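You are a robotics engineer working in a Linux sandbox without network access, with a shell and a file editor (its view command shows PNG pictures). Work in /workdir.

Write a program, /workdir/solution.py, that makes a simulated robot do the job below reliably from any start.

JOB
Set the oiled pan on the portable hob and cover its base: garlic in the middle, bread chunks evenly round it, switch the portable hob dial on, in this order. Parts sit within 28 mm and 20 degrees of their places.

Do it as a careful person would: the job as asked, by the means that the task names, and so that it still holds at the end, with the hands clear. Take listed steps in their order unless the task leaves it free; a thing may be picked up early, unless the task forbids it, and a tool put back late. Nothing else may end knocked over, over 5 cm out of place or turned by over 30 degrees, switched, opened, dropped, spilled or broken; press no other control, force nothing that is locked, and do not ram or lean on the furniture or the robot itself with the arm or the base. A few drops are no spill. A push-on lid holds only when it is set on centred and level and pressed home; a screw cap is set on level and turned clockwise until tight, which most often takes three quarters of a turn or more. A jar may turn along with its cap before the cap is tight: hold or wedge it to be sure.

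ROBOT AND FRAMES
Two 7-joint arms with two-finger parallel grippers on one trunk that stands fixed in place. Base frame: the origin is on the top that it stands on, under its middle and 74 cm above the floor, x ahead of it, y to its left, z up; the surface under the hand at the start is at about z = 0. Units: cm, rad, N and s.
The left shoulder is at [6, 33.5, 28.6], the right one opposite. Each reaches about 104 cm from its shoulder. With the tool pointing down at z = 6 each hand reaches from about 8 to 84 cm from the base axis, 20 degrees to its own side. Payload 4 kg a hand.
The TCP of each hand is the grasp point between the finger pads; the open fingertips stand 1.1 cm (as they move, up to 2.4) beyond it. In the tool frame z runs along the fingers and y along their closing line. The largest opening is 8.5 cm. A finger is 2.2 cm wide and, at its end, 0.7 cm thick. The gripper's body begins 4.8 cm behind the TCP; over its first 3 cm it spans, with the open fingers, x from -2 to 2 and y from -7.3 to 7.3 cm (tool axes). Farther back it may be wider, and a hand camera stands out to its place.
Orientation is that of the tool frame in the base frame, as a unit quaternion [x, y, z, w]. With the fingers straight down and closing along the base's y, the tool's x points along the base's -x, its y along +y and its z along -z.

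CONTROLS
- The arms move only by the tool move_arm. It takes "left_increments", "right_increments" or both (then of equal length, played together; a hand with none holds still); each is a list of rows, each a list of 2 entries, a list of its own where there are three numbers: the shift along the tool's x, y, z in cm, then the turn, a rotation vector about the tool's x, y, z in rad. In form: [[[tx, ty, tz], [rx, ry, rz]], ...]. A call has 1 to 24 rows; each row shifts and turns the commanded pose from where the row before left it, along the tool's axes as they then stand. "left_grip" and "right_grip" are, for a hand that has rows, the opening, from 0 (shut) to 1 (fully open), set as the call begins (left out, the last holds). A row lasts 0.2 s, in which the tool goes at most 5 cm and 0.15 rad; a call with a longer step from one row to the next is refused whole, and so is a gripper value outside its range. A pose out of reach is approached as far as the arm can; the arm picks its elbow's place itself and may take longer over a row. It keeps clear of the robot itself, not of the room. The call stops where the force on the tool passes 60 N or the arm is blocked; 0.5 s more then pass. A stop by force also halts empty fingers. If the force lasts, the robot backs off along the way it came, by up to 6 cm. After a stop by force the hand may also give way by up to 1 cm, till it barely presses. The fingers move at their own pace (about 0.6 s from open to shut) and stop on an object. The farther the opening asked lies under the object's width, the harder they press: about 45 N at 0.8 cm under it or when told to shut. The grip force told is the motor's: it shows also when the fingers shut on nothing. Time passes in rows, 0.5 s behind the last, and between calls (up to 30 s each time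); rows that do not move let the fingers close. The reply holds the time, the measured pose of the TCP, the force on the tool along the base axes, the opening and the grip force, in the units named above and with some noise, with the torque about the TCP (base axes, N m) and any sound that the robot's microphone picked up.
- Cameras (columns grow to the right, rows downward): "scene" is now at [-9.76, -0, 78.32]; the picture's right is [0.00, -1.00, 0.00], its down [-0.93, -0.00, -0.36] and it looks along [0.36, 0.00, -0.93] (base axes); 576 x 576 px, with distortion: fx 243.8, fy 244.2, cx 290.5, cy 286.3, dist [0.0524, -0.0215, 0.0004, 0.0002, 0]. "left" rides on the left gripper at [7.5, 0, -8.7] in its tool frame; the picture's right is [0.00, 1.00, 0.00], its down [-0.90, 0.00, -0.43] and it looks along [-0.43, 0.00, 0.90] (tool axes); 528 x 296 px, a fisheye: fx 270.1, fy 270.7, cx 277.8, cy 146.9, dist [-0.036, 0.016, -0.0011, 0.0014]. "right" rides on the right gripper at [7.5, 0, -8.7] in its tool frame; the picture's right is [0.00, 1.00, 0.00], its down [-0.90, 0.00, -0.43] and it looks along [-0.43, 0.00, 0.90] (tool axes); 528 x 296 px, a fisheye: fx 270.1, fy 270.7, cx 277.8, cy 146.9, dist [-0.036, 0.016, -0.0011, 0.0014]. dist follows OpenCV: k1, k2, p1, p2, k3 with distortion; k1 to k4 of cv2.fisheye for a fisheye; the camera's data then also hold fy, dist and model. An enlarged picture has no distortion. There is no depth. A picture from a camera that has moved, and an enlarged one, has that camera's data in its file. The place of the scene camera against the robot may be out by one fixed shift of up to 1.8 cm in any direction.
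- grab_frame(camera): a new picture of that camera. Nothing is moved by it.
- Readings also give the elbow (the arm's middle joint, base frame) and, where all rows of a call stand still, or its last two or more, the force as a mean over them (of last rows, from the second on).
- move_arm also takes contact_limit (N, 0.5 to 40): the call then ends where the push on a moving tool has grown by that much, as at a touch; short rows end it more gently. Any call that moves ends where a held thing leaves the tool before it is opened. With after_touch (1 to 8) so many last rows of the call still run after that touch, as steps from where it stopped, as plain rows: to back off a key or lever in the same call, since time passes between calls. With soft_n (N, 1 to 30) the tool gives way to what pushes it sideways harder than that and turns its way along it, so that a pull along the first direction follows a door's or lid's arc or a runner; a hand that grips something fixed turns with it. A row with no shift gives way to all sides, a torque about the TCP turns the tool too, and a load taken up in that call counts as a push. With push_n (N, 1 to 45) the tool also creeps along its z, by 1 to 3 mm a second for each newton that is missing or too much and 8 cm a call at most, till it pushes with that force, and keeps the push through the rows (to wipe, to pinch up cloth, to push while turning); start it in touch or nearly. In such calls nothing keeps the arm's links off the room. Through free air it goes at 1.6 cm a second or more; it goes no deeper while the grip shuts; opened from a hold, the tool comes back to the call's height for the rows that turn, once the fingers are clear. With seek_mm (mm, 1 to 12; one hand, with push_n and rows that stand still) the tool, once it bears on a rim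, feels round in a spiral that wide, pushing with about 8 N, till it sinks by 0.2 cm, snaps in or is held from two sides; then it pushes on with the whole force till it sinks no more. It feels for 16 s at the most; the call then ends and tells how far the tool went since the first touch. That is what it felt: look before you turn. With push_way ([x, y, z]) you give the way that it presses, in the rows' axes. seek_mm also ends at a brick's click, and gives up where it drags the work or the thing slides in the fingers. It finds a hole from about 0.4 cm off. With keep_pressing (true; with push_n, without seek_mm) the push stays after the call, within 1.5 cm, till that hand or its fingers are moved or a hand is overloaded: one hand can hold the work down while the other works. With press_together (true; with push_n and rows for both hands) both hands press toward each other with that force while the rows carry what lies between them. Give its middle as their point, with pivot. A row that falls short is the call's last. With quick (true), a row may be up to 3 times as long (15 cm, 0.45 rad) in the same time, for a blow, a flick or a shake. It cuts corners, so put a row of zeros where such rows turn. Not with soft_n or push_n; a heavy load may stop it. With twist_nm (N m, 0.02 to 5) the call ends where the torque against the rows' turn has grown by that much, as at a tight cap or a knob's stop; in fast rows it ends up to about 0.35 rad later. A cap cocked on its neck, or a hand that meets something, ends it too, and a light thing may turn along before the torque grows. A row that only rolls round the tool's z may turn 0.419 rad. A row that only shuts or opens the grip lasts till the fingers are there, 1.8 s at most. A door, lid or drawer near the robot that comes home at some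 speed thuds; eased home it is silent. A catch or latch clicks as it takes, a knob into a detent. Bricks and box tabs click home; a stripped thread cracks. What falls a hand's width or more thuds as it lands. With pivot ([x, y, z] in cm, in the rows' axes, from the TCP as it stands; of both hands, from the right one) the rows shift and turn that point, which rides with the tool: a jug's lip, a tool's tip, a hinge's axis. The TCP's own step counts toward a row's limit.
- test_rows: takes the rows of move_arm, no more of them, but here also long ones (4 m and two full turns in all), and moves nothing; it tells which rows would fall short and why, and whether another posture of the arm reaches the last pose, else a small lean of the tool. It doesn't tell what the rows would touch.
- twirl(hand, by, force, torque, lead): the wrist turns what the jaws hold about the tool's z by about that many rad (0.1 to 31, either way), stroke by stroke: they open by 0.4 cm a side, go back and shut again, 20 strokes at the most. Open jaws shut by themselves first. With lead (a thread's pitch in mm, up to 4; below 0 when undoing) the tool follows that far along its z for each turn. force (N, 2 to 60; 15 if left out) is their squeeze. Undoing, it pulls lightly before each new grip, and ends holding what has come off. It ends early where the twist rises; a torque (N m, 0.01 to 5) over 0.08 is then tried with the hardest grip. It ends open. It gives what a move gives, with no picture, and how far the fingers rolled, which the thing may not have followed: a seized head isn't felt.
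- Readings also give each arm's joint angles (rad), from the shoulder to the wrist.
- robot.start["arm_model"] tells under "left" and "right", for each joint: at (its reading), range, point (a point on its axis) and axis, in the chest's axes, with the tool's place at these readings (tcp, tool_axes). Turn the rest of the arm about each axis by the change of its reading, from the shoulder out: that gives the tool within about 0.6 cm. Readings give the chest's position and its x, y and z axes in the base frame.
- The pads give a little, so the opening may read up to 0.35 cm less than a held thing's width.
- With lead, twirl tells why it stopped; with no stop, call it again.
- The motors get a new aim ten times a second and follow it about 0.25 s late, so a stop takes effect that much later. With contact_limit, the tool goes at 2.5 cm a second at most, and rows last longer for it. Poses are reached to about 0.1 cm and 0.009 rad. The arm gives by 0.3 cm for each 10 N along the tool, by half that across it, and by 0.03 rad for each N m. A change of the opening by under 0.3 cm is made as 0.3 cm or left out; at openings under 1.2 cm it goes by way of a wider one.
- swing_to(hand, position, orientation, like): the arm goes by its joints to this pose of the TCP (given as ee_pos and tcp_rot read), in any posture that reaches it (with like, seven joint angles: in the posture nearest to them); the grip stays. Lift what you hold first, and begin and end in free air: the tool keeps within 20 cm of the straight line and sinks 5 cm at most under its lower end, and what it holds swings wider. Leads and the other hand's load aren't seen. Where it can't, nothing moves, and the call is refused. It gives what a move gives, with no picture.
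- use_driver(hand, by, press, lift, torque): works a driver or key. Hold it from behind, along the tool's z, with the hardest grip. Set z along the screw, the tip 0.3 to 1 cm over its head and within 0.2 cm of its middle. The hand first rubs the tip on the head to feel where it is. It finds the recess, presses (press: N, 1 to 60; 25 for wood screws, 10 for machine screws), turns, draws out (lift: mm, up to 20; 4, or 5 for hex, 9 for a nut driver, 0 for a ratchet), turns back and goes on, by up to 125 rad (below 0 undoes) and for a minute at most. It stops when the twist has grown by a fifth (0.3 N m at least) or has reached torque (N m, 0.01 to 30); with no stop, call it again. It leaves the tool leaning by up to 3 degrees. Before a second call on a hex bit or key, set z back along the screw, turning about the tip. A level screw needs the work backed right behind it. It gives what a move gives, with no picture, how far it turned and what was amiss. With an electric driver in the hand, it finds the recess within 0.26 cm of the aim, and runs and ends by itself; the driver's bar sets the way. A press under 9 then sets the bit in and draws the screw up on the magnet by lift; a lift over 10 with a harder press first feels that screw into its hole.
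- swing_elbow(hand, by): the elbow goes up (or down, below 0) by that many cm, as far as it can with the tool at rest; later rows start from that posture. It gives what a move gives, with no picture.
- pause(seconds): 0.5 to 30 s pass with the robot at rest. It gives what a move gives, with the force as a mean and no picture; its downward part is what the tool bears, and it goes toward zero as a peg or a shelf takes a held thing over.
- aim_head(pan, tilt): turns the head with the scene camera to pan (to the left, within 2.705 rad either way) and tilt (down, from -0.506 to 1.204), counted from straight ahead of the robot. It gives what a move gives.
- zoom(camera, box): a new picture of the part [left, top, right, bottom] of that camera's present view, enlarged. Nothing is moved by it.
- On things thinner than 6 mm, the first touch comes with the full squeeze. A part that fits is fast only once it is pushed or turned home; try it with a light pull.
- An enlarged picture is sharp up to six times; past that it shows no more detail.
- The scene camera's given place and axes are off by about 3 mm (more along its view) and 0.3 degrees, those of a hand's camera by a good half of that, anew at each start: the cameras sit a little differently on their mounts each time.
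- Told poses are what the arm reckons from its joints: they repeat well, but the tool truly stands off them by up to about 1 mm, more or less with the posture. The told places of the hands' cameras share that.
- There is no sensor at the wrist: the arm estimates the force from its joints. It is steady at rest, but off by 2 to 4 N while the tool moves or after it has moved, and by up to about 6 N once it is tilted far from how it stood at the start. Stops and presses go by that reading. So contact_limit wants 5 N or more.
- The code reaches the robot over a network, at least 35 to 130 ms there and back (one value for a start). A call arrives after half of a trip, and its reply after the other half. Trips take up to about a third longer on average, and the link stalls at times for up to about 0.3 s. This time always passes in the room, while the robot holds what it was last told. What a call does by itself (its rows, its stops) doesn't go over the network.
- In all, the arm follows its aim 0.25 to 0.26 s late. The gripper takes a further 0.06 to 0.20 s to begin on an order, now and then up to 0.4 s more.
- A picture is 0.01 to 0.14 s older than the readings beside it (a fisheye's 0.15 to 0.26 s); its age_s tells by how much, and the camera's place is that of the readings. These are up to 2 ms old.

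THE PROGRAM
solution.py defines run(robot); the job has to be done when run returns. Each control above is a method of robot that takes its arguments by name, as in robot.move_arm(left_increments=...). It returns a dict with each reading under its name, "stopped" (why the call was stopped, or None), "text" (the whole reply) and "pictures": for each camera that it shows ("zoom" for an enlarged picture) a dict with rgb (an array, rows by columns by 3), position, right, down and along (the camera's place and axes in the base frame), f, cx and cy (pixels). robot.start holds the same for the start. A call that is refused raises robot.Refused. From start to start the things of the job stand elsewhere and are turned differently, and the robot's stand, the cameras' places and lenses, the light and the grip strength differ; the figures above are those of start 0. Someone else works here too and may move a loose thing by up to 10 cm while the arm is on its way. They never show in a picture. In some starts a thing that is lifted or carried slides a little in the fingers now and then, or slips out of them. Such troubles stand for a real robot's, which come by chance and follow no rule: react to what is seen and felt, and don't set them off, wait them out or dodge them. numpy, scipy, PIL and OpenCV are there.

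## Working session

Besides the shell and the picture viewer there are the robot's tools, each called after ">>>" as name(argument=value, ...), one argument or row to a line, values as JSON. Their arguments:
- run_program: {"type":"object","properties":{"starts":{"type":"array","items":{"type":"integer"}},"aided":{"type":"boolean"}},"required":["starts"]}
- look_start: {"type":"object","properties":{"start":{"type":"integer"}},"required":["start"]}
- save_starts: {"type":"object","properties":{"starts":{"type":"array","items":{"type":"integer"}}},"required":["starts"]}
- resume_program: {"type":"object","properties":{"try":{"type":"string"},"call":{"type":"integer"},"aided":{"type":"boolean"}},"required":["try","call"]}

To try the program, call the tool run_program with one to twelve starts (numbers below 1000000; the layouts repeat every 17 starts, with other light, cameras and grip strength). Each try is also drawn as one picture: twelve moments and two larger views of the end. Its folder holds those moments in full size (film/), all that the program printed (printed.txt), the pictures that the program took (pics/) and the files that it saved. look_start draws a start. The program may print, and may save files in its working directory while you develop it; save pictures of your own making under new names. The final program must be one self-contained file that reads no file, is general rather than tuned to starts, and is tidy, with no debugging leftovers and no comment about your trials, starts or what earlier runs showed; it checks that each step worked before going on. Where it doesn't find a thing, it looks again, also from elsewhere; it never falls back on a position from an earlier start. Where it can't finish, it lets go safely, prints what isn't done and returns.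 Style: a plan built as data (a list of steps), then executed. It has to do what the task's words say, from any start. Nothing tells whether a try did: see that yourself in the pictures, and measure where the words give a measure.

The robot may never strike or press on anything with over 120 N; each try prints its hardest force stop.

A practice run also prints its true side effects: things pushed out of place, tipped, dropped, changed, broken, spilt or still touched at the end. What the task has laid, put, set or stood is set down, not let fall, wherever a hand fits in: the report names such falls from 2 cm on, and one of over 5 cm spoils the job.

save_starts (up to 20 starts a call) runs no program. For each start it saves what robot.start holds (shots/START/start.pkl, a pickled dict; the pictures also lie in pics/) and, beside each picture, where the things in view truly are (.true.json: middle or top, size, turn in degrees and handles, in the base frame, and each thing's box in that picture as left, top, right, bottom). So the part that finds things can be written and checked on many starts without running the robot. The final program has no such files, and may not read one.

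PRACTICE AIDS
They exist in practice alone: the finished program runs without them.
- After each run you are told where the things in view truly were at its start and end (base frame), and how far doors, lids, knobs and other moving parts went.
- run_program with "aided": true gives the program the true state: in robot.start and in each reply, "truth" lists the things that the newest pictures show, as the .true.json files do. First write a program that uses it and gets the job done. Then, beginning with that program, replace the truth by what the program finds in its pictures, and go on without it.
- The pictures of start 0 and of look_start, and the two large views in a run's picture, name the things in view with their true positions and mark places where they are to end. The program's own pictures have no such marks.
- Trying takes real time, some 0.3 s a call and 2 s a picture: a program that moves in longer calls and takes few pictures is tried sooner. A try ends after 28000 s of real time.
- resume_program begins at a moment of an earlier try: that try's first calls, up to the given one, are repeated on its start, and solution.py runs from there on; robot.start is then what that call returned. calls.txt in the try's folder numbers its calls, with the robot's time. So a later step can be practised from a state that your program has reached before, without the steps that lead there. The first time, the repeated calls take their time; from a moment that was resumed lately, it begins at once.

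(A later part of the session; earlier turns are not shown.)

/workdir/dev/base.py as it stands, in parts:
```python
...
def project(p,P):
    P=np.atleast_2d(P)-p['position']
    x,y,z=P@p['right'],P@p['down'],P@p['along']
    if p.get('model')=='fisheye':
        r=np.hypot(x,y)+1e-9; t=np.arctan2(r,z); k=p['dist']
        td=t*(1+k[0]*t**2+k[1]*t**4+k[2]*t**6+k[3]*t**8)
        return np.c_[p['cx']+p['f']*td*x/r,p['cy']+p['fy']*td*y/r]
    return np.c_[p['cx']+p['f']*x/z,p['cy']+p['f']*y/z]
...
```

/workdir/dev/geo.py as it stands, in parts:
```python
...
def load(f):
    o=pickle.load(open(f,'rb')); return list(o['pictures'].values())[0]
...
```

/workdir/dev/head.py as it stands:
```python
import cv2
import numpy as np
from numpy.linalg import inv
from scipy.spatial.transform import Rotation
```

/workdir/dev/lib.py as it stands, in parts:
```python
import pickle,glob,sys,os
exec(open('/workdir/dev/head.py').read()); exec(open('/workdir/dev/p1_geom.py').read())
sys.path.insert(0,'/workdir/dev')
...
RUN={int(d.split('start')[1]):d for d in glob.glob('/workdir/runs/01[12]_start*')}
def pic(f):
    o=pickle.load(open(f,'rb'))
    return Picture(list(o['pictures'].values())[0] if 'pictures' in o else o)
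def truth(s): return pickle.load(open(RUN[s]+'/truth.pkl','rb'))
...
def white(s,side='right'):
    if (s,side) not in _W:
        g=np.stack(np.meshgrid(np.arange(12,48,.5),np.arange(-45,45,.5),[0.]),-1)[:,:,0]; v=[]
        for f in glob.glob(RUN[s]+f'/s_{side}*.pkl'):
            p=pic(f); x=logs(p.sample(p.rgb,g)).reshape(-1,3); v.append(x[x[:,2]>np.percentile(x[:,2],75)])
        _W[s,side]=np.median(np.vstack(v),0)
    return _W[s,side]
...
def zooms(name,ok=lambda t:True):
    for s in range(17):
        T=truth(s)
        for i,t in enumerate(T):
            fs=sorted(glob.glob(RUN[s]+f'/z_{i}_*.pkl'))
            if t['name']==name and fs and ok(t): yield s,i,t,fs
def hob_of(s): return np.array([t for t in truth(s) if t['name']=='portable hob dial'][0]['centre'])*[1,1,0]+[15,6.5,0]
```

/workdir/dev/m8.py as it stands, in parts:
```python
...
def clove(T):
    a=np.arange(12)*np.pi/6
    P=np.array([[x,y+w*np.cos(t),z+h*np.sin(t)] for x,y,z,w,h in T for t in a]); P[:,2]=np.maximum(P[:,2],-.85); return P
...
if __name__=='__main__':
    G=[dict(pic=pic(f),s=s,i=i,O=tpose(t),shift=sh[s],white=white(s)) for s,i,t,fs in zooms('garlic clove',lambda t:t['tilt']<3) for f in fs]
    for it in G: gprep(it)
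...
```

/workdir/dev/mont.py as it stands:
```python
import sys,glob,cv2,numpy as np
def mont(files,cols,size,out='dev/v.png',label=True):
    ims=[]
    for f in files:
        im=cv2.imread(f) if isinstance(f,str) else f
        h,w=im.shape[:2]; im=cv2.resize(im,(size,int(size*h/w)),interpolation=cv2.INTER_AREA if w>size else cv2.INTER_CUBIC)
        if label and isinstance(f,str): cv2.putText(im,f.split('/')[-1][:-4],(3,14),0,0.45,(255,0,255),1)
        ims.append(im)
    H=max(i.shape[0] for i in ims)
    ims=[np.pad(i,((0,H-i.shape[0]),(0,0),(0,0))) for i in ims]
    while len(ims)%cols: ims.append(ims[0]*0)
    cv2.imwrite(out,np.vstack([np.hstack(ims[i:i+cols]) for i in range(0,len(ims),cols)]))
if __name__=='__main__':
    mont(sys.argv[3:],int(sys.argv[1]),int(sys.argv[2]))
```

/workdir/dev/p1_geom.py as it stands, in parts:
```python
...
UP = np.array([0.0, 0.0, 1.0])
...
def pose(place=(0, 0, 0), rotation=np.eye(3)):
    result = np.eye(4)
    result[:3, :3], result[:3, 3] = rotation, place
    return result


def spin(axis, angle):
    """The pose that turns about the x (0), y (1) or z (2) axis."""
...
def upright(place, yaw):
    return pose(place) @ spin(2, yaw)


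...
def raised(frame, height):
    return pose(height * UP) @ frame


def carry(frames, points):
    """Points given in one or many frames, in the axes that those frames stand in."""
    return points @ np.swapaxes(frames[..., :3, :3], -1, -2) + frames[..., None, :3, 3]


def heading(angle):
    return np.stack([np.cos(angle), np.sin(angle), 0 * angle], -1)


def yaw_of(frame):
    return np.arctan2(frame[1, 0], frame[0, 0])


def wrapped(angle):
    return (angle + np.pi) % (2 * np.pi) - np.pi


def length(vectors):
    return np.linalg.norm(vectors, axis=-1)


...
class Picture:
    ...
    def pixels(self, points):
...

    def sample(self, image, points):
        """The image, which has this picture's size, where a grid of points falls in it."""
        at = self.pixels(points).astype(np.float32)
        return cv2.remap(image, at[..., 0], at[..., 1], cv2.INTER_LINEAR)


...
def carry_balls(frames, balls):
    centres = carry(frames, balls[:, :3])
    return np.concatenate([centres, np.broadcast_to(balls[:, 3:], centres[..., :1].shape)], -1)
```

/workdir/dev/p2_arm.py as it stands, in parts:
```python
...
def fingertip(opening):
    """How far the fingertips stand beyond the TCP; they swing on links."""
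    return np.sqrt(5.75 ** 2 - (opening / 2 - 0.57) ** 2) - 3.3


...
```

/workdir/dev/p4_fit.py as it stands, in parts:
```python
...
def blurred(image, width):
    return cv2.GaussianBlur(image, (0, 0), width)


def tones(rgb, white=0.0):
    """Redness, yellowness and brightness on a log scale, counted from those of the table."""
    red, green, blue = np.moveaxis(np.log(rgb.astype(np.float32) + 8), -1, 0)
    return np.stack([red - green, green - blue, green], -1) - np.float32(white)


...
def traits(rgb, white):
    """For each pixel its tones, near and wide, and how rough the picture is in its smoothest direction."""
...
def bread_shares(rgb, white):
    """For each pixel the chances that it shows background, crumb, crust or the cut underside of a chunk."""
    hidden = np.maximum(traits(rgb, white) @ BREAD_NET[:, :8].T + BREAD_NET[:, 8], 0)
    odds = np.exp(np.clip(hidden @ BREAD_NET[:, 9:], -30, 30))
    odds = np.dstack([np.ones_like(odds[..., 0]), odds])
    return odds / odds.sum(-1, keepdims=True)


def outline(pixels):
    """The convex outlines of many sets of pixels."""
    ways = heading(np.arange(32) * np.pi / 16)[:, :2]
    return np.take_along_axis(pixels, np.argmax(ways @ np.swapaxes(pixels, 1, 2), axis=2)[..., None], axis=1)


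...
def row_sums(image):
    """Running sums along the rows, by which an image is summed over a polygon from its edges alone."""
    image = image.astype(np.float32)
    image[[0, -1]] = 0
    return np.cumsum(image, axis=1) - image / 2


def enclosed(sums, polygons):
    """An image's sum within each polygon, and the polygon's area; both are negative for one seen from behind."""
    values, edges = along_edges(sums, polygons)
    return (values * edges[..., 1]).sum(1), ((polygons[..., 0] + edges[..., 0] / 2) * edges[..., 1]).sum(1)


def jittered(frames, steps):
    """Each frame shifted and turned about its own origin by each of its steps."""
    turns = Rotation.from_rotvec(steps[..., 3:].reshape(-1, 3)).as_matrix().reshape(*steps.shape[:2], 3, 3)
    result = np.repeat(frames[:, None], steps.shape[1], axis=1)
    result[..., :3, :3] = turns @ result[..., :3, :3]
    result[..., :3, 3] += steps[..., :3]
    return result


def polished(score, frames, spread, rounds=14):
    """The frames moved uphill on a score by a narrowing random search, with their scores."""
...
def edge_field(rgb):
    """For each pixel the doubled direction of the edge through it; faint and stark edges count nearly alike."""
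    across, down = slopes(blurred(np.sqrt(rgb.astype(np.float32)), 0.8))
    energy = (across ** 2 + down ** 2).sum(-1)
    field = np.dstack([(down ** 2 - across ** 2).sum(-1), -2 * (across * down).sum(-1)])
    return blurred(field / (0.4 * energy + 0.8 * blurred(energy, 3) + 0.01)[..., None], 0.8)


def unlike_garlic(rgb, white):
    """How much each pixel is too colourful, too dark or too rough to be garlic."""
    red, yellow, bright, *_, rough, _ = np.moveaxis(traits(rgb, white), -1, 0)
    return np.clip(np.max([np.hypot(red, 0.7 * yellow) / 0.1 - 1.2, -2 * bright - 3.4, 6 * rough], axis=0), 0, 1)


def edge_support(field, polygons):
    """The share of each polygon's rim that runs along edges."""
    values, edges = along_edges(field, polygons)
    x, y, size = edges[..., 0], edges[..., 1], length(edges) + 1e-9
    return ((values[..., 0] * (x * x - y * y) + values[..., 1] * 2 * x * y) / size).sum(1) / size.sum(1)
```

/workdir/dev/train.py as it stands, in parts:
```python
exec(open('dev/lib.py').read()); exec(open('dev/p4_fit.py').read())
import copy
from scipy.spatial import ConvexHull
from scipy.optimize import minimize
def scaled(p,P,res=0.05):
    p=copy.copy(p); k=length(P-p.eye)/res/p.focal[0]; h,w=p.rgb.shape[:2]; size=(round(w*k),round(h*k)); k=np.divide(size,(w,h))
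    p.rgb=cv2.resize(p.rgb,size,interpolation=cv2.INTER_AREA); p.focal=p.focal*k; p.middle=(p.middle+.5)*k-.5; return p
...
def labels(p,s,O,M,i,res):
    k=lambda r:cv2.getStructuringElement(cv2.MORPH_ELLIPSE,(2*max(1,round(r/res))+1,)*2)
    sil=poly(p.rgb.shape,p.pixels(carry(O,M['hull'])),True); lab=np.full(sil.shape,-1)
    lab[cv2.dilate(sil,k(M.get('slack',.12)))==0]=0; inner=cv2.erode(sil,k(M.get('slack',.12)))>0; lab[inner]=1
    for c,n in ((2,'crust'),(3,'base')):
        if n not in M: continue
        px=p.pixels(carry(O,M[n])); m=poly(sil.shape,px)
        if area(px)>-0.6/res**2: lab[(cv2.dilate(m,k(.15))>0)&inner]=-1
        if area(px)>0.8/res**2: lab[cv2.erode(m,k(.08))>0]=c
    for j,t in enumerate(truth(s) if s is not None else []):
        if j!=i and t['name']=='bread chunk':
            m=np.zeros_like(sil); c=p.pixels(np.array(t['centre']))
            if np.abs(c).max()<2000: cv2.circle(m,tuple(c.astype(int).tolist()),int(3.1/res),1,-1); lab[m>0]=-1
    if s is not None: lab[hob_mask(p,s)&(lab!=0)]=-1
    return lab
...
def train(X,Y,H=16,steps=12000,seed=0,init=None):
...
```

View /workdir/dev/v.png

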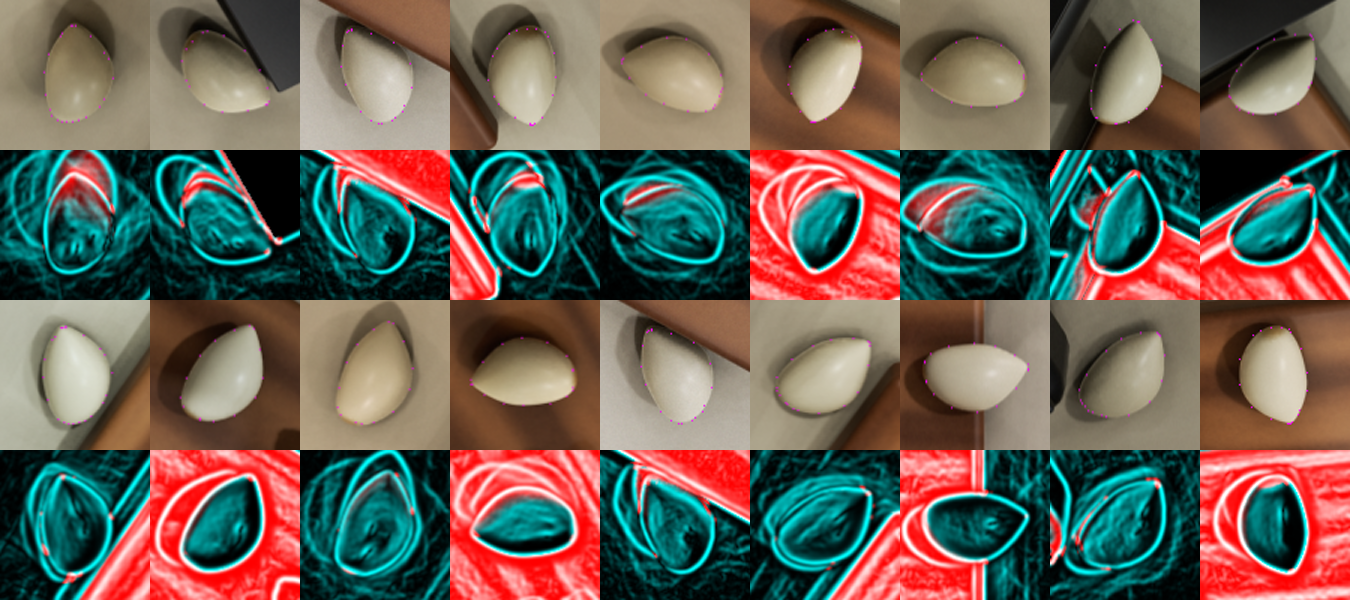

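```bash
cd /workdir
python - <<'E'
s=open('/workdir/dev/p1_geom.py').read()
s=s.replace('''    def sample(self, image, points):''','''    def shows(self, points, border=0.0):
        at = self.pixels(points)
        ahead = (points - self.eye) @ self.axes[2] > 0.6 * length(points - self.eye)
        return ahead & (at >= border).all(-1) & (at <= np.array(self.rgb.shape[1::-1]) - 1 - border).all(-1)

    def sample(self, image, points):''')
s=s.replace('''def length(vectors):''','''def lattice(xs, ys):
    """A grid of points on the plane z = 0."""
    return np.dstack([*np.meshgrid(xs, ys), np.zeros((len(ys), len(xs)))])


def length(vectors):''')
open('/workdir/dev/p1_geom.py','w').write(s)
E
cat > dev/p5_scene.py <<'E'


# ------------------------------------------------------------------ finding the hob, the pan, the board and the leaflet

def match(pictures, feature, pattern, size, middle, reach, step, yaws=(0.0,)):
    """The level pose near a point at which a feature is most where a pattern is +1 and least where it is -1."""
    ticks, span = (step * np.arange(-count, count + 1) for count in (round(size / step), round(reach / step) + round(size / step)))
    grid = middle + lattice(span, span)
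    seen = [picture.shows(grid) for picture in pictures]
    layers = [feature(picture.sample(picture.rgb, grid)) * mask for picture, mask in zip(pictures, seen)]
    field = (np.sum(layers, axis=0) / np.maximum(np.sum(seen, axis=0), 1)).astype(np.float32)
    best = None, -np.inf
    for yaw in yaws:
        signs = pattern(*np.moveaxis(carry(spin(2, -yaw), lattice(ticks, ticks)), -1, 0)[:2])
        kernel = (signs > 0) / (signs > 0).sum() - (signs < 0) / (signs < 0).sum()
        _, score, _, (across, down) = cv2.minMaxLoc(cv2.matchTemplate(field, kernel.astype(np.float32), cv2.TM_CCORR))
        if score > best[1]:
            best = upright(grid[down + len(ticks) // 2, across + len(ticks) // 2], yaw), score
    return best


def rim_of(value, inner, edge, outer):
    return 1.0 * ((inner <= value) & (value < edge)) - ((edge <= value) & (value < outer))


def ramp(value, low, high):
    return np.clip((value - low) / (high - low), 0, 1)


def turns(count):
    return np.arange(count) * 2 * np.pi / count


def table_tone(pictures):
    """The tones of the bare table, which is the brightest large thing in view."""
    grid = lattice(np.arange(12, 48, 0.5), np.arange(-45, 45, 0.5))
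    tone = np.vstack([tones(picture.sample(picture.rgb, grid))[picture.shows(grid)] for picture in pictures])
    return np.median(tone[tone[:, 2] > np.percentile(tone[:, 2], 70)], axis=0)


def find_hob(pictures):
    """The frame in the middle of the hob's white ring, turned so that the dial is where it belongs."""
    def thin_line(rgb):
        return ramp(cv2.morphologyEx(tones(rgb)[..., 2], cv2.MORPH_TOPHAT, np.ones((5, 5))), 0.1, 0.6)

    ring, clear = match(pictures, thin_line, lambda x, y: rim_of(abs(np.hypot(x, y) - RING_RADIUS), 0, 0.25, 0.8),
                        10, np.array([35, 0, HOB_TOP]), 35, 0.2)
    hob, bright = match(pictures, lambda rgb: ramp(rgb[..., 1], 50, 110),
                        lambda x, y: rim_of(np.hypot(x - DIAL[0], y - DIAL[1]), 0, DIAL_RADIUS, 2.6),
                        19, ring[:3, 3] + DIAL[2] * UP, 0, 0.2, turns(240))
    return raised(hob, -DIAL[2]) if clear > 0.2 and bright > 0.3 else None


def find_dial(picture, near):
    """The frame on the dial's top, with x along its red pointer."""
    top, bright = match([picture], lambda rgb: ramp(rgb[..., 1], 45, 80),
                        lambda x, y: rim_of(np.hypot(x, y), 0.7 * DIAL_RADIUS, DIAL_RADIUS, 1.25 * DIAL_RADIUS),
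                        2.2, near, 1.5, 0.03)
    dial, red = match([picture], lambda rgb: ramp(tones(rgb)[..., 0], 0.15, 0.5),
                      lambda x, y: rim_of(abs(y), 0, 0.12, 0.5) * (abs(x - 0.9) < 0.4), 1.5, top[:3, 3], 0, 0.03, turns(180))
    return dial if bright > 0.3 and red > 0.15 else None


def find_pan(pictures, white, near, reach):
    """The frame under the middle of the pan's base, with x along its handle."""
    def olive(rgb):
        tone = tones(rgb, white)
        return ramp(tone[..., 1] - 1.5 * abs(tone[..., 0]), 0.1, 0.25)

    bowl, oily = match(pictures, olive, lambda x, y: rim_of(np.hypot(x, y), OIL_RADIUS - 1.2, OIL_RADIUS, OIL_RADIUS + 1.2),
                       10, near + PAN_FLOOR * UP, reach, max(0.08, reach / 150))
    pan, dark = match(pictures, lambda rgb: 1 - ramp(rgb[..., 1], 45, 80),
                      lambda x, y: rim_of(abs(y), 0, 1.0, 2.4) * (abs(x - 19) < 4),
                      24, bowl[:3, 3] + (HANDLE[:, 2].mean() - PAN_FLOOR) * UP, 0, 0.25, turns(180))
    return raised(pan, near[2] - pan[2, 3]) if oily > 0.3 and dark > 0.25 else None


def find_board(pictures, white):
    """The frame on the middle of the board's top."""
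    def search(near, reach, step, yaws):
        return match(pictures, lambda rgb: ramp(tones(rgb, white)[..., 0], 0.1, 0.3),
                     lambda x, y: rim_of(np.maximum(abs(x), abs(y)), BOARD_HALF - 2, BOARD_HALF, BOARD_HALF + 2),
                     20, near, reach, step, yaws)

    board, _ = search(np.array([35, -15, BOARD_TOP]), 40, 0.5, turns(72)[:18])
    board, brown = search(board[:3, 3], 1.2, 0.15, yaw_of(board) + np.linspace(-0.06, 0.06, 13))
    return board if brown > 0.35 else None


def find_leaflet(pictures):
    """The frame at the middle of the leaflet's foot, z up its face: the sloping plane on which the pictures agree."""
    face = np.roll(lattice(np.arange(-70, 50, 0.25), np.arange(0.5, 9, 0.25)), 1, axis=-1)
    window = np.ones(int(8 * LEAFLET_HALF))
    best = None, 0.0
    for ahead in np.arange(38, 68, 0.4):
        for yaw in np.linspace(-0.12, 0.12, 9):
            frame = upright((ahead, -25, 0), yaw) @ spin(1, LEAFLET_LEAN) @ pose((0, 25, 0))
            points = carry(frame, face)
            layers = [tones(picture.sample(picture.rgb, points))[..., 2] for picture in pictures]
            layers = np.array([np.tanh(6 * (layer - blurred(layer, 2.5))) * picture.shows(points, 3)
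                               for layer, picture in zip(layers, pictures)])
            agree = np.convolve((layers.sum(0) ** 2 - (layers ** 2).sum(0)).mean(0), window / len(window), "same")
            if agree.max() > best[1]:
                best = frame @ pose((0, face[0, agree.argmax(), 1], 0)), agree.max()
    return best
E
cat > dev/p0_sizes.py <<'E'


# ------------------------------------------------------------------ the things' sizes (cm), and the leaflet's picture

HOB_TOP, RING_RADIUS = 5.2, 9.2
HOB_CORNERS = (-17.5, -13, -HOB_TOP), (12.5, 13, 0)
DIAL, DIAL_RADIUS = np.array([-15, -6.5, 2.1]), 1.6
DIAL_OFF, DIAL_ON = np.radians(45), np.radians(-45)
PAN_FLOOR, OIL_RADIUS, RIM_RADIUS, RIM_HEIGHT, WALL_LEAN = 0.5, 8.7, 10.65, 4.5, 0.33
HANDLE, HANDLE_RADIUS = np.array([[12.5, 0, 3.9], [23.6, 0, 5.4]]), 1.1
BOARD_TOP, BOARD_HALF = 1.6, 12
LEAFLET_HALF, LEAFLET_LENGTH, LEAFLET_LEAN = 21, 30, 0.47
E
cat > dev/t5.py <<'E'
exec(open('dev/lib.py').read())
for n in ('p0_sizes','p4_fit','p5_scene'): exec(open(f'dev/{n}.py').read())
import time
def sv(s,k):
    p=pic(RUN[s]+f'/s_{k}.pkl'); p.rgb=p.rgb[:172]; return p
for s in range(17):
    T={t['name']:t for t in truth(s)}
    R=[sv(s,'right_'+k) for k in ('42_-36','42_-12','22_-12','24_-36')]; L=[sv(s,'left_'+k) for k in ('42_40','24_40','42_14','22_14')]
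    t0=time.time(); w=table_tone(R); hob=find_hob(R+L[2:]); t1=time.time()
    pan=find_pan(L,table_tone(L),np.array([35,35,0.]),30); t2=time.time(); b=find_board(R,w); t3=time.time(); lf,q=find_leaflet(R[:2]); t4=time.time()
    P=T['oiled pan']; hd=np.radians(P['yaw']-90); B=T['bread board']; F=T['leaflet']; fy=np.radians(F['yaw']+90)
    e=lambda f,c,y,m=2*np.pi:None if f is None else ((f[:2,3]-c[:2]).round(1).tolist(),int(round(np.degrees((yaw_of(f)-y+m/2)%m-m/2))))
    print(s,'w',(w-white(s)).round(2)[:2],'hob',e(hob,hob_of(s),0),'pan',e(pan,P['centre']-6.4*heading(hd),hd),'board',e(b,B['centre'],np.radians(B['yaw']),np.pi/2),'leaf',e(lf,F['centre']-9.65*heading(fy),fy),round(q,2))
print(np.diff([t0,t1,t2,t3,t4]).round(1))
E
python dev/t5.py
```

```text
0 w [0.   0.01] hob None pan None board ([0.3, 0.2], 0) leaf ([0.6, 0.6], 0) 0.79
1 w [0. 0.] hob None pan None board ([0.1, 0.2], 0) leaf ([0.0, 1.7], 0) 0.81
2 w [0. 0.] hob None pan None board ([0.1, 0.1], 0) leaf ([-0.1, 1.7], 1) 0.64
3 w [-0. -0.] hob None pan None board ([0.1, 0.2], 0) leaf ([-0.4, 2.1], 0) 0.62
4 w [0. 0.] hob None pan None board ([0.3, 0.1], 0) leaf ([0.3, 1.1], 1) 0.53
5 w [ 0. -0.] hob None pan None board ([0.0, -0.1], 0) leaf ([0.0, 1.4], 0) 0.63
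6 w [0. 0.] hob None pan None board ([0.3, 0.2], 0) leaf ([0.0, 1.9], 0) 0.44
7 w [0. 0.] hob None pan None board ([-0.1, 0.0], 0) leaf ([0.0, 0.9], 0) 0.65
8 w [ 0. -0.] hob None pan None board ([0.4, 0.3], 0) leaf ([0.0, 2.1], 0) 0.64
9 w [0. 0.] hob None pan None board ([0.1, 0.6], 0) leaf ([0.0, 2.1], 0) 0.59
10 w [0.   0.01] hob None pan None board ([0.2, 0.5], 0) leaf ([0.0, 1.9], 0) 0.61
11 w [0. 0.] hob None pan None board ([-0.3, 0.5], 0) leaf ([-0.2, 1.1], 0) 0.64
12 w [0. 0.] hob None pan None board ([0.0, -0.1], 1) leaf ([0.0, 1.1], 0) 0.7
13 w [-0. -0.] hob None pan None board ([0.0, 0.2], 0) leaf ([-0.1, 1.3], 0) 0.85
14 w [0. 0.] hob None pan None board ([-0.2, 0.2], 0) leaf ([0.0, 0.2], 0) 0.57
15 w [-0. -0.] hob None pan None board ([0.3, -0.0], 0) leaf ([0.3, 1.8], -1) 0.75
16 w [0. 0.] hob None pan None board ([-0.0, 0.2], 0) leaf ([0.2, 1.4], 0) 0.66
[0.7 0.5 0.1 3.8]
```

```bash
cd /workdir; cat > dev/t5b.py <<'E'
exec(open('dev/t5.py').read().split('for s in range')[0])
m0=match
def match(*a,**k):
    r=m0(*a,**k); print('   ',None if r[0] is None else (r[0][:3,3].round(1),round(np.degrees(yaw_of(r[0])))),round(r[1],2),end=''); return r
for s in range(0,17,4):
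    R=[sv(s,'right_'+k) for k in ('42_-36','42_-12','22_-12','24_-36')]; L=[sv(s,'left_'+k) for k in ('42_40','24_40','42_14','22_14')]
    print(s,hob_of(s)); find_hob(R+L[2:]); find_pan(L,table_tone(L),np.array([35,35,0.]),30); print()
print(tones(L[0].rgb)[::40,280].round(2),L[0].rgb[::40,280])
E
python dev/t5b.py
```

```text
0 [33.8  3.4  0. ]
    (array([34.2,  3.6,  5.2]), 0) 0.54    (array([34.2,  3.6,  7.3]), 0) 0.13    (array([45.8, 32.2,  0.5]), 0) 0.85    (array([45.8, 32.2,  4.6]), -74) 0.14
4 [38.8  8.4  0. ]
    (array([39.2,  8.8,  5.2]), 0) 0.7    (array([39.2,  8.8,  7.3]), -12) 0.09    (array([32.4, 39.8,  0.5]), 0) 0.87    (array([32.4, 39.8,  4.6]), -108) 0.1
8 [38.8 13.4  0. ]
    (array([39.2, 13.8,  5.2]), 0) 0.64    (array([39.2, 13.8,  7.3]), 68) 0.09    (array([34.2, 48.6,  0.5]), 0) 0.79    (array([34.2, 48.6,  4.6]), -42) 0.1
12 [38.8 13.4  0. ]
    (array([39. , 13.4,  5.2]), 0) 0.68    (array([39. , 13.4,  7.3]), -12) 0.08    (array([37.6, 53.4,  0.5]), 0) 0.83    (array([37.6, 53.4,  4.6]), 50) 0.04
16 [38.8  8.4  0. ]
    (array([39. ,  8.6,  5.2]), 0) 0.64    (array([39. ,  8.6,  7.3]), -9) 0.1    (array([46.8, 46.2,  0.5]), 0) 0.85    (array([46.8, 46.2,  4.6]), -108) 0.04
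[[0.04 0.2  5.19]
 [0.18 1.02 4.11]
 [0.18 1.02 4.32]
 [0.06 0.21 4.95]
 [0.05 0.17 5.24]] [[180 172 140]
 [ 65  53  14]
 [ 82  67  19]
 [142 133 106]
 [189 180 151]]
```

```bash
cd /workdir; sed -i 's/    return np.clip((value - low) \/ (high - low), 0, 1)/    return np.clip((value - np.float32(low)) \/ (high - low), 0, 1)/' dev/p5_scene.py; python - <<'E'
s=open('/workdir/dev/t5.py').read()
s=s.replace("b=find_board(R,w); t3=time.time(); lf,q=find_leaflet(R[:2]); t4=time.time()","t3=t4=t2")
a=s.index("    print(s,'w'"); s=s[:a]+"    print(s,'hob',e(hob,hob_of(s),0),'pan',e(pan,P['centre']-6.4*heading(hd),hd),(P['centre']-6.4*heading(hd)-hob_of(s))[:2].round(),round(P['yaw']-90)%360)\n"
open('/workdir/dev/t5c.py','w').write(s)
E
python dev/t5c.py; python dev/t5b.py | head -10;  ls runs/006_start2/*.pkl | xargs -n1 basename | tr '\n' ' '
```

```text
0 hob ([0.4, 0.2], 0) pan ([0.3, -0.5], 1) [12. 29.] 285
1 hob ([0.2, 0.2], 0) pan ([0.3, 0.3], 0) [ 2. 28.] 200
2 hob ([0.4, 0.2], 0) pan ([0.3, 0.1], 1) [-0. 30.] 197
3 hob ([0.4, 0.2], 0) pan ([0.2, 0.3], -1) [ 0. 29.] 137
4 hob ([0.4, 0.4], 0) pan ([-0.1, 0.6], 0) [-6. 31.] 330
5 hob ([0.4, 0.0], 0) pan ([0.3, 0.3], 0) [ 3. 32.] 64
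6 hob ([0.4, 0.2], 0) pan ([0.1, 0.4], 0) [-3. 41.] 4
7 hob ([0.2, 0.0], 0) pan ([0.0, 0.2], -1) [ 3. 31.] 149
8 hob ([0.4, 0.4], 0) pan ([0.0, 0.6], 1) [-5. 35.] 319
9 hob ([0.4, 0.4], 0) pan ([-0.0, 0.1], 0) [-12.  25.] 334
10 hob ([0.4, 0.2], 0) pan ([0.2, 0.3], -1) [ 4. 32.] 71
11 hob ([0.0, 0.2], 2) pan ([0.1, 0.1], 0) [-2. 39.] 232
12 hob ([0.2, 0.0], 0) pan ([0.1, 0.0], 1) [-1. 40.] 301
13 hob ([0.2, 0.2], 0) pan ([0.1, 0.0], 0) [ 8. 27.] 128
14 hob ([0.0, 0.0], 0) pan ([0.4, 0.3], -1) [ 5. 32.] 145
15 hob ([0.6, 0.0], 0) pan ([0.2, -0.0], 1) [-10.  32.] 333
16 hob ([0.2, 0.2], 0) pan ([0.1, 0.2], 1) [ 8. 38.] 251
0 [33.8  3.4  0. ]
    (array([34.2,  3.6,  5.2]), 0) 0.54    (array([34.2,  3.6,  7.3]), 0) 0.64    (array([45.8, 32.2,  0.5]), 0) 0.85    (array([45.8, 32.2,  4.6]), -74) 0.76
4 [38.8  8.4  0. ]
    (array([39.2,  8.8,  5.2]), 0) 0.7    (array([39.2,  8.8,  7.3]), 0) 0.63    (array([32.4, 39.8,  0.5]), 0) 0.87    (array([32.4, 39.8,  4.6]), -30) 0.83
8 [38.8 13.4  0. ]
    (array([39.2, 13.8,  5.2]), 0) 0.64    (array([39.2, 13.8,  7.3]), 0) 0.65    (array([34.2, 48.6,  0.5]), 0) 0.79    (array([34.2, 48.6,  4.6]), -40) 0.65
12 [38.8 13.4  0. ]
    (array([39. , 13.4,  5.2]), 0) 0.68    (array([39. , 13.4,  7.3]), 0) 0.64    (array([37.6, 53.4,  0.5]), 0) 0.83    (array([37.6, 53.4,  4.6]), -58) 0.84
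16 [38.8  8.4  0. ]
    (array([39. ,  8.6,  5.2]), 0) 0.64    (array([39. ,  8.6,  7.3]), 0) 0.7    (array([46.8, 46.2,  0.5]), 0) 0.85    (array([46.8, 46.2,  4.6]), -108) 0.87
d_side.pkl d_side2.pkl d_top.pkl g_0_0.pkl g_0_1.pkl g_0_2.pkl g_180_0.pkl g_180_1.pkl g_225_2.pkl g_270_1.pkl g_270_2.pkl g_315_2.pkl g_90_1.pkl p_side.pkl p_side2.pkl p_top2.pkl 
```

```bash
cd /workdir
cat > dev/gen.py <<'E'
import pickle,sys,numpy as np,textwrap
from scipy.spatial import ConvexHull
M,net,_=pickle.load(open(sys.argv[1],'rb')); T=pickle.load(open('dev/clove.pkl','rb'))
def num(x): s=f'{x:.2f}'.rstrip('0').rstrip('.'); return '0' if s in('-0','') else s
def table(name,A,per):
    rows=['['+', '.join(num(x) for x in r)+']' for r in A]
    return f'{name} = np.array([\n'+',\n'.join('    '+', '.join(rows[i:i+per]) for i in range(0,len(rows),per))+'])\n'
def thin(P,tol):
    P=list(P)
    while True:
        off=[np.linalg.norm(np.cross(P[i]-P[i-1],P[(i+1)%len(P)]-P[i-1]))/np.linalg.norm(P[(i+1)%len(P)]-P[i-1]) for i in range(len(P))]
        if min(off)>tol: return np.array(P)
        P.pop(int(np.argmin(off)))
H=M['hull'][ConvexHull(M['hull']).vertices]
s='\n# A bread chunk in its own frame: the corners of its hull, and the rims of its crust and of its cut underside.\n'
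s+=table('CHUNK_HULL',H[np.argsort(H[:,2])],5)+table('CHUNK_CRUST',thin(M['crust'],.07),5)+table('CHUNK_CUT',thin(M['base'],.1),5)
s+='\n# The garlic clove as oval sections (x, y, z, half width, half height) from root to tip, and its flat underside.\n'
s+=table('CLOVE_SECTIONS',T,3)+'CLOVE_FLAT = -0.85\n'
s+='\n# How bread looks. Each row is a unit that weighs the eight traits of a pixel, adds a bias and, where the sum is\n# positive, votes for crumb, crust and cut face.\n'
s+=table('BREAD_NET',net,1)
open('dev/p3_shapes.py','w').write(s)
E
python dev/gen.py dev/state3.pkl; cat dev/p3_shapes.py | head -32
cat > dev/p6_parts.py <<'E'


# ------------------------------------------------------------------ the two kinds of part

FINEST_PIXEL = 0.05


class Kind:
    """A kind of part: its hull, and the grips that hold it."""

    def __init__(self, corners):
        self.corners, self.planes = corners, ConvexHull(corners).equations
        self.stand, self.radius = -corners[:, 2].min(), length(corners).max()
        self.grips, self.widths, self.costs = map(np.array, zip(*self.grips_on()))

    def grips_on(self):
        """Tool poses in the part's frame whose pads meet it on opposite sides, with their widths and drawbacks."""
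        for yaw, roll in product(turns(24), np.radians(np.arange(-75, 91, 15))):
            axes = spin(2, yaw) @ spin(0, roll)
            local = self.corners @ axes[:3, :3]
            weights = np.exp(np.outer([-1, 1], local[:, 1]) / 0.12)
            touches = weights @ local / weights.sum(1, keepdims=True)
            touches[:, 1] = local[:, 1].min(), local[:, 1].max()
            width, middle = np.ptp(local[:, 1]), touches.mean(0)
            skew = length(np.diff(touches[:, ::2], axis=0)[0]) / width
            if skew > 0.33:
                continue
            for pitch, depth, aside in product(turns(24), (0.35, 0.6, 0.9, 1.3), (-0.45, 0, 0.45)):
                grip = axes @ pose(middle) @ spin(1, pitch) @ pose((aside, 0, depth - fingertip(width - 0.3)))
                cost = 4 * skew + 0.4 * length(middle) + 1.2 * max(0.9 - depth, 0) + 0.6 * abs(aside)
                yield grip, width, cost + max(width / self.radius - 1.5, 0)

    def solid(self, frame):
        planes = self.planes @ inv(frame)
        return lambda points: (points @ planes[:, :3].T + planes[:, 3]).max(-1)


class Chunk(Kind):
    """Bread is known by its crumb and crust, pixel by pixel."""
    name, steepest, convincing = "bread chunk", np.pi / 2, 0.68

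    def __init__(self):
        super().__init__(CHUNK_HULL)

    def evidence(self, rgb, white, visible):
        other, crumb, crust, cut = np.moveaxis(bread_shares(rgb, white), -1, 0) * visible
        return [row_sums(gain) for gain in (visible, crumb + cut / 2 - other, crust - crumb - cut / 2, (cut - crumb) / 2)]

    def agreement(self, evidence, project, pixel):
        """How much of the picture each pose explains, and how much it could explain at best."""
        rim = outline(project(self.corners))
        most, total = (enclosed(sums, rim)[0] for sums in evidence[:2])
        for sums, face in zip(evidence[2:], (CHUNK_CRUST, CHUNK_CUT)):
            gain, area = enclosed(sums, project(face))
            total += gain * (area > 0)
        return total * pixel ** 2 / 14, most * pixel ** 2 / 14

    def likely_pixels(self, rgb, white, pixel):
        return peaks(blurred(1 - bread_shares(rgb, white)[..., 0], 1.0 / pixel), 1.4 / pixel, 0.35, 14)


class Clove(Kind):
    """Garlic is as pale as the table, so it is known by its outline."""
    name, steepest, convincing = "garlic clove", 0.6, 0.45

    def __init__(self):
        super().__init__(np.array([[x, y + wide * np.cos(turn), max(z + high * np.sin(turn), CLOVE_FLAT)]
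                                   for x, y, z, wide, high in CLOVE_SECTIONS for turn in turns(12)]))

    def evidence(self, rgb, white, visible):
        return row_sums(visible), row_sums(unlike_garlic(rgb, white) * visible), edge_field(rgb) * visible[..., None]

    def agreement(self, evidence, project, pixel):
        """How much of the picture each pose explains, and how much it could explain at best."""
        rim = outline(project(self.corners))
        (seen, area), (unlike, _) = (enclosed(sums, rim) for sums in evidence[:2])
        return edge_support(evidence[2], rim) - unlike / area, seen / area

    def likely_pixels(self, rgb, white, pixel):
        field, half = edge_field(rgb), int(2 / pixel)
        best = np.zeros(rgb.shape[:2], np.float32)
        for yaw in turns(36):
            rim = outline(carry(spin(2, yaw), self.corners)[None, :, :2] * [1, -1] / pixel)[0]
            edges = np.roll(rim, -1, 0) - rim
            doubled = 2 * np.arctan2(edges[:, 1], edges[:, 0])
            kernel = np.zeros((2 * half + 1, 2 * half + 1, 2), np.float32)
            np.add.at(kernel, tuple(np.rint(rim + edges / 2 + half).astype(int).T[::-1]),
                      heading(doubled)[:, :2] * length(edges)[:, None] / length(edges).sum())
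            best = np.maximum(best, sum(cv2.filter2D(field[..., i], -1, kernel[..., i]) for i in range(2)))
        return peaks(best - blurred(unlike_garlic(rgb, white), 0.5 / pixel), 1.5 / pixel, 0.25, 3)


class Sight:
    """What one picture tells about the pose of a part near a point. Pixels on the covers tell nothing."""

    def __init__(self, kind, picture, white, near, covers=()):
        self.kind, self.picture = kind, picture.around(near, kind.radius + 2.5, FINEST_PIXEL)
        self.pixel = length(near - picture.eye) / self.picture.focal[0]
        visible = np.ones(self.picture.rgb.shape[:2], np.uint8)
        for cover in covers:
            shown = cover[(cover - picture.eye) @ picture.axes[2] > 3]
            if len(shown) > 2:
                cv2.fillConvexPoly(visible, cv2.convexHull(self.picture.pixels(shown).astype(np.int32)), 0)
        self.evidence = kind.evidence(self.picture.rgb, white, visible.astype(np.float32))

    def agreement(self, frames):
        return self.kind.agreement(self.evidence, lambda points: self.picture.pixels(carry(frames, points)), self.pixel)


def explained(sights, frames):
    return np.mean([sight.agreement(frames)[0] for sight in sights], axis=0)


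def quality(sights, frame):
    """The share of what is in view of a part that looks as it should at this pose."""
    total, most = np.sum([sight.agreement(frame[None]) for sight in sights], axis=0)[:, 0]
    return total / max(most, 0.4 * len(sights))


def fit_part(kind, sights, near, levels):
    """The pose of a part near a point: standing on one of the levels, unless another pose is clearly better."""
    random, count = np.random.default_rng(0), 3000
    angles = random.uniform(-1, 1, (2, count, 3)) * np.array([[[np.pi, 0, 0]], [[np.pi, kind.steepest, np.pi]]])
    frames = np.tile(np.eye(4), (2, count, 1, 1))
    frames[..., :3, :3] = Rotation.from_euler("ZYX", angles.reshape(-1, 3)).as_matrix().reshape(2, count, 3, 3)
    frames[..., :3, 3] = near + random.normal(0, 0.35, (2, count, 3))
    frames[0, :, 2, 3] = kind.stand + random.choice(levels, count)
    best = []
    for seeds, keep, spread in zip(frames, (6, 16), ([0.2, 0.2, 0, 0, 0, 0.15], [0.22] * 6)):
        seeds = np.concatenate([seeds[np.argsort(-explained(sights, seeds))[:keep]], *[[frame] for frame, _ in best]])
        tried, scores = polished(lambda batch: explained(sights, batch), seeds, spread)
        best.append((tried[scores.argmax()], scores.max()))
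    (standing, standing_score), (free, free_score) = best
    return free if free_score > standing_score * 1.06 + 0.01 and free[2, 2] < np.cos(0.12) else standing


def refit_part(sights, frame, spread):
    """A known pose, corrected by no more than the pictures call for."""
    def score(frames):
        shift, turn = length(frames[:, :3, 3] - frame[:3, 3]), 3 - np.einsum("nij,ij->n", frames[:, :3, :3], frame[:3, :3])
        return explained(sights, frames) - 0.03 * shift - 0.08 * np.sqrt(np.abs(turn))

    tried, scores = polished(score, np.array([frame] * 6), spread)
    return tried[scores.argmax()]
E
python - <<'E'
s=open('/workdir/dev/p4_fit.py').read()
s=s.replace('''def jittered(''','''def peaks(image, spacing, least, count):
    """The pixels (column, row) of an image's highest summits."""
    tops = (image > least) & (image == cv2.dilate(image, np.ones((2 * int(spacing) + 1,) * 2)))
    return np.argwhere(tops)[np.argsort(-image[tops])[:count], ::-1]


def jittered(''')
a=s.index('def unlike_garlic'); b=s.index('def edge_support')
s=s[:a]+'''def unlike_garlic(rgb, white):
    """How much each pixel is too colourful, too dark or too rough to be garlic."""
    red, yellow, bright, *_, rough, _ = np.moveaxis(traits(rgb, white), -1, 0)
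    return np.clip(np.max([abs(red) / 0.1 - 1.5, abs(yellow) / 0.15 - 2, -2 * bright - 3.4, 6 * rough], axis=0), 0, 1)


'''+s[b:]
s=s.replace('''    image[[0, -1]] = 0
''','''    image[[0, -1]] = image[:, [0, -1]] = 0
''')
open('/workdir/dev/p4_fit.py','w').write(s)
s=open('/workdir/dev/p1_geom.py').read()
s=s.replace('''    def sample(self, image, points):''','''    def around(self, point, radius, pixel):
        """The part of an enlarged picture round a point, reduced to pixels of that size where it is finer."""
        scale = self.focal[0] / length(point - self.eye)
        low, high = (np.clip(self.pixels(point) + side * radius * scale, 0, self.rgb.shape[1::-1]).astype(int) for side in (-1, 1))
        size = np.rint((high - low) * min(1, 1 / (pixel * scale))).astype(int)
        part, factor = copy(self), size / (high - low)
        part.rgb = cv2.resize(self.rgb[low[1]:high[1], low[0]:high[0]], size.tolist(), interpolation=cv2.INTER_AREA)
        part.focal, part.middle = self.focal * factor, (self.middle - low + 0.5) * factor - 0.5
        return part

    def sample(self, image, points):''')
s=s.replace('''def length(vectors):''','''def turns(count):
    return np.arange(count) * 2 * np.pi / count


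def length(vectors):''')
s=s.replace('''    centres = carry(frames, balls[:, :3])
    return np.concatenate([centres, np.broadcast_to(balls[:, 3:], centres[..., :1].shape)], -1)''','''    centres = carry(frames, balls[..., :3])
    return np.concatenate([centres, np.broadcast_to(balls[..., 3:], centres[..., :1].shape)], -1)''')
open('/workdir/dev/p1_geom.py','w').write(s)
s=open('/workdir/dev/p5_scene.py').read()
s=s.replace('''def turns(count):
    return np.arange(count) * 2 * np.pi / count


''','')
open('/workdir/dev/p5_scene.py','w').write(s)
open('/workdir/dev/head.py','w').write('''from copy import copy
from itertools import product

import cv2
import numpy as np
from numpy.linalg import inv
from scipy.spatial import ConvexHull
from scipy.spatial.transform import Rotation
''')
s=open('/workdir/dev/train.py').read().replace('import copy\n','').replace('copy.copy(','copy(')
open('/workdir/dev/train.py','w').write(s)
E
cat > dev/t6.py <<'E'
exec(open('dev/lib.py').read())
for n in ('p0_sizes','p3_shapes','p2_arm','p4_fit','p5_scene','p6_parts'): exec(open(f'dev/{n}.py').read())
import time
t0=time.time(); K={'bread chunk':Chunk(),'garlic clove':Clove()}; print([len(k.grips) for k in K.values()],time.time()-t0)
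M,_,items=pickle.load(open('dev/state3.pkl','rb')); sh={s:np.mean([it['shift'] for it in items if it['s']==s],0) for s in range(17)}
rs=np.random.RandomState(0)
for name,kind in K.items():
    E=[]
    for s,i,t,fs in zooms(name):
        near=t['centre']+rs.normal(0,.3,3); H=hob_of(s); cover=H+lattice(np.linspace(-17.5,12.5,7),np.linspace(-13,13,7)).reshape(-1,3)+5.2*UP; S=[]
        for f in (fs[:2] if t['tilt']<60 else fs[-3:]):
            p=pic(f); p.middle=p.middle+sh[s]*p.focal[0]/25; S.append(Sight(kind,p,white(s),near,[cover]))
        t0=time.time(); O=fit_part(kind,S,near,[0,1.6]); q=quality(S,O)
        e=[length(O[:3,3]-t['centre']),np.degrees(abs(wrapped(yaw_of(O)-np.radians(t['yaw'])))),abs(np.degrees(np.arccos(min(1,O[2,2])))-t['tilt']),q,time.time()-t0]; E.append(e)
        if e[0]>.35 or e[1]>6 or e[2]>6 or q<kind.convincing+.1: print(s,i,len(S),t['tilt'],np.round(e,2))
    print(name,len(E),np.percentile(E,[5,50,95],axis=0).round(2))
E
python dev/t6.py
```

```text
Traceback (most recent call last):
  File "/workdir/dev/gen.py", line 3, in <module>
    M,net,_=pickle.load(open(sys.argv[1],'rb')); T=pickle.load(open('dev/clove.pkl','rb'))
            ~~~~~~~~~~~^^^^^^^^^^^^^^^^^^^^^^^^
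AttributeError: Can't get attribute 'Picture' on <module '__main__' from '/workdir/dev/gen.py'>
cat: dev/p3_shapes.py: No such file or directory
Traceback (most recent call last):
  File "/workdir/dev/t6.py", line 2, in <module>
    for n in ('p0_sizes','p3_shapes','p2_arm','p4_fit','p5_scene','p6_parts'): exec(open(f'dev/{n}.py').read())
                                                                                    ~~~~^^^^^^^^^^^^^^^
FileNotFoundError: [Errno 2] No such file or directory: 'dev/p3_shapes.py'
```

```bash
cd /workdir; sed -i "1a exec(open('dev/lib.py').read())" dev/gen.py; python dev/gen.py dev/state3.pkl; head -26 dev/p3_shapes.py; python dev/t6.py
```

```text
# A bread chunk in its own frame: the corners of its hull, and the rims of its crust and of its cut underside.
CHUNK_HULL = np.array([
    [-2.34, 0.62, -1.5], [2.11, -1.42, -1.49], [1.29, -1.9, -1.48], [-1.82, -1, -1.44], [1.28, 1.39, -1.38],
    [2.33, -1, -1.24], [2.23, -1.46, -1.21], [-0.06, 1.74, -1.18], [-2.29, -0.7, -0.87], [-1.47, -1.74, -0.86],
    [0.93, 1.77, -0.53], [-2.19, 0.48, -0.5], [-0.06, -1.9, 0.04], [1.79, 0.98, 0.15], [-1.76, -1.25, 0.33],
    [2.35, -0.9, 0.71], [0.79, -1.53, 0.77], [1.56, 0.58, 0.92], [-0.88, 1.72, 1.02], [1.83, -0.74, 1.15],
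    [-1.14, -1.08, 1.17], [-0.51, -1.31, 1.19], [-0.37, 1.61, 1.22], [-0.89, 1.69, 1.5]])
CHUNK_CRUST = np.array([
    [-1.07, 1.62, 1.14], [-0.15, 1.62, 0.89], [1.58, 0.99, 0.54], [1.77, 0.09, 0.8], [2.15, -0.78, 0.59],
    [1.16, -1.11, 0.89], [0.17, -1.28, 1.16], [-0.08, -1.04, 1.21], [-0.87, -0.81, 1.33]])
CHUNK_CUT = np.array([
    [-2.23, 0.68, -1.5], [-0.57, -0.99, -1.5], [0.18, -1.3, -1.5], [0.31, -0.6, -1.5], [0.02, 0.43, -1.5],
    [-0.57, 1.15, -1.5]])

# The garlic clove as oval sections (x, y, z, half width, half height) from root to tip, and its flat underside.
CLOVE_SECTIONS = np.array([
    [-1.65, 0.27, 0.02, 0.36, 0.23], [-1.46, 0.21, -0.14, 0.66, 0.62], [-0.86, 0.07, -0.16, 0.99, 1.01],
    [-0.01, 0.01, -0.13, 1.13, 1], [0.63, 0.05, -0.14, 0.98, 0.93], [1.3, 0.19, -0.12, 0.53, 0.47],
    [1.7, 0.31, -0.12, 0.09, 0.05]])
CLOVE_FLAT = -0.85

# How bread looks. Each row is a unit that weighs the eight traits of a pixel, adds a bias and, where the sum is
# positive, votes for crumb, crust and cut face.
BREAD_NET = np.array([
    [6.2, 10.83, 0.37, -7.35, 1.17, -1.46, -0.99, -1.09, -4.99, -0.09, 1.65, -2.02],
[37440, 25920] 1.0127689838409424
12 7 2 39 [0.06 0.02 3.93 0.66 0.43]
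bread chunk 61 [[0.02 0.18 0.   0.85 0.41]
 [0.09 1.26 0.   0.92 0.42]
 [0.23 4.42 2.2  0.96 0.46]]
3 1 3 151 [ 0.16  0.6  10.23  0.76  1.05]
4 1 2 0 [0.15 0.26 7.62 0.88 0.81]
7 1 2 0 [ 0.38  4.52 10.82  0.94  0.77]
9 1 2 0 [ 0.29  4.2  52.02  0.93  0.73]
11 1 2 0 [ 0.22  1.05 42.45  1.11  0.76]
garlic clove 17 [[ 0.06  0.11  0.    0.76  0.73]
 [ 0.12  0.9   0.    0.94  0.76]
 [ 0.3   4.26 44.36  1.12  0.91]]
```

```bash
cd /workdir; sed -i 's/(\[0.2, 0.2, 0, 0, 0, 0.15\], \[0.22\] \* 6)/([0.2, 0.2, 0.05, 0, 0, 0.15], [0.22] * 6)/' dev/p6_parts.py
cat > dev/t6b.py <<'E'
exec(open('dev/t6.py').read().split("for name,kind")[0])
exec(open('dev/p6_parts.py').read().replace("    return free if free_score","    print(round(standing_score,2),round(free_score/standing_score,2),round(np.degrees(np.arccos(free[2,2]))),end=' | ')\n    return free if free_score"))
name='garlic clove'; kind=K[name]
for s,i,t,fs in zooms(name):
  print(s,end=': ')
  for err in (0,.08,.08):
    near=t['centre']+rs.normal(0,.3,3); H=hob_of(s); cover=H+lattice(np.linspace(-17.5,12.5,7),np.linspace(-13,13,7)).reshape(-1,3)+5.2*UP; S=[]; e=rs.normal(0,err,2)
    for f in (fs[-3:] if t['tilt']<60 else [fs[0],fs[4],fs[7]]):
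        p=pic(f); p.middle=p.middle+(sh[s]+e)*p.focal[0]/25; S.append(Sight(kind,p,white(s),near,[cover]))
    O=fit_part(kind,S,near,[0,1.6])
  print()
E
python dev/t6b.py
```

```text
[37440, 25920] 0.9979429244995117
0: 0.88 1.06 13 | 0.92 1.02 9 | 0.9 1.01 5 | 
1: 1.02 1.01 13 | 0.38 1.76 134 | 0.79 1.13 17 | 
2: 1.05 1.0 7 | 1.11 1.0 6 | 0.76 1.08 10 | 
3: 0.59 1.34 157 | 0.51 1.34 106 | 0.52 1.43 104 | 
4: 0.85 1.04 10 | 0.86 1.12 1 | 0.88 1.1 6 | 
5: 0.72 1.11 11 | 0.69 1.03 3 | 0.71 1.03 61 | 
6: 1.09 1.0 3 | 1.09 1.0 8 | 0.79 1.01 10 | 
7: 0.8 1.03 19 | 0.61 1.11 83 | 0.66 1.08 11 | 
8: 0.85 0.99 51 | 0.78 1.04 32 | 0.82 1.06 12 | 
9: 0.72 1.11 47 | 0.71 1.07 46 | 0.76 1.15 44 | 
10: 1.03 0.99 10 | 1.12 1.03 6 | 0.92 1.01 10 | 
11: 0.92 1.04 9 | 0.75 1.06 10 | 0.84 1.06 34 | 
12: 1.0 1.04 14 | 0.82 1.05 18 | 0.87 1.05 17 | 
13: 0.8 1.01 11 | 0.71 1.08 44 | 0.8 1.02 9 | 
14: 1.04 1.03 20 | 0.91 1.04 8 | 1.06 1.05 19 | 
15: 0.9 1.02 50 | 0.95 1.01 19 | 0.82 1.02 56 | 
16: 1.08 1.02 16 | 0.92 1.14 19 | 1.03 1.04 14 | 
```

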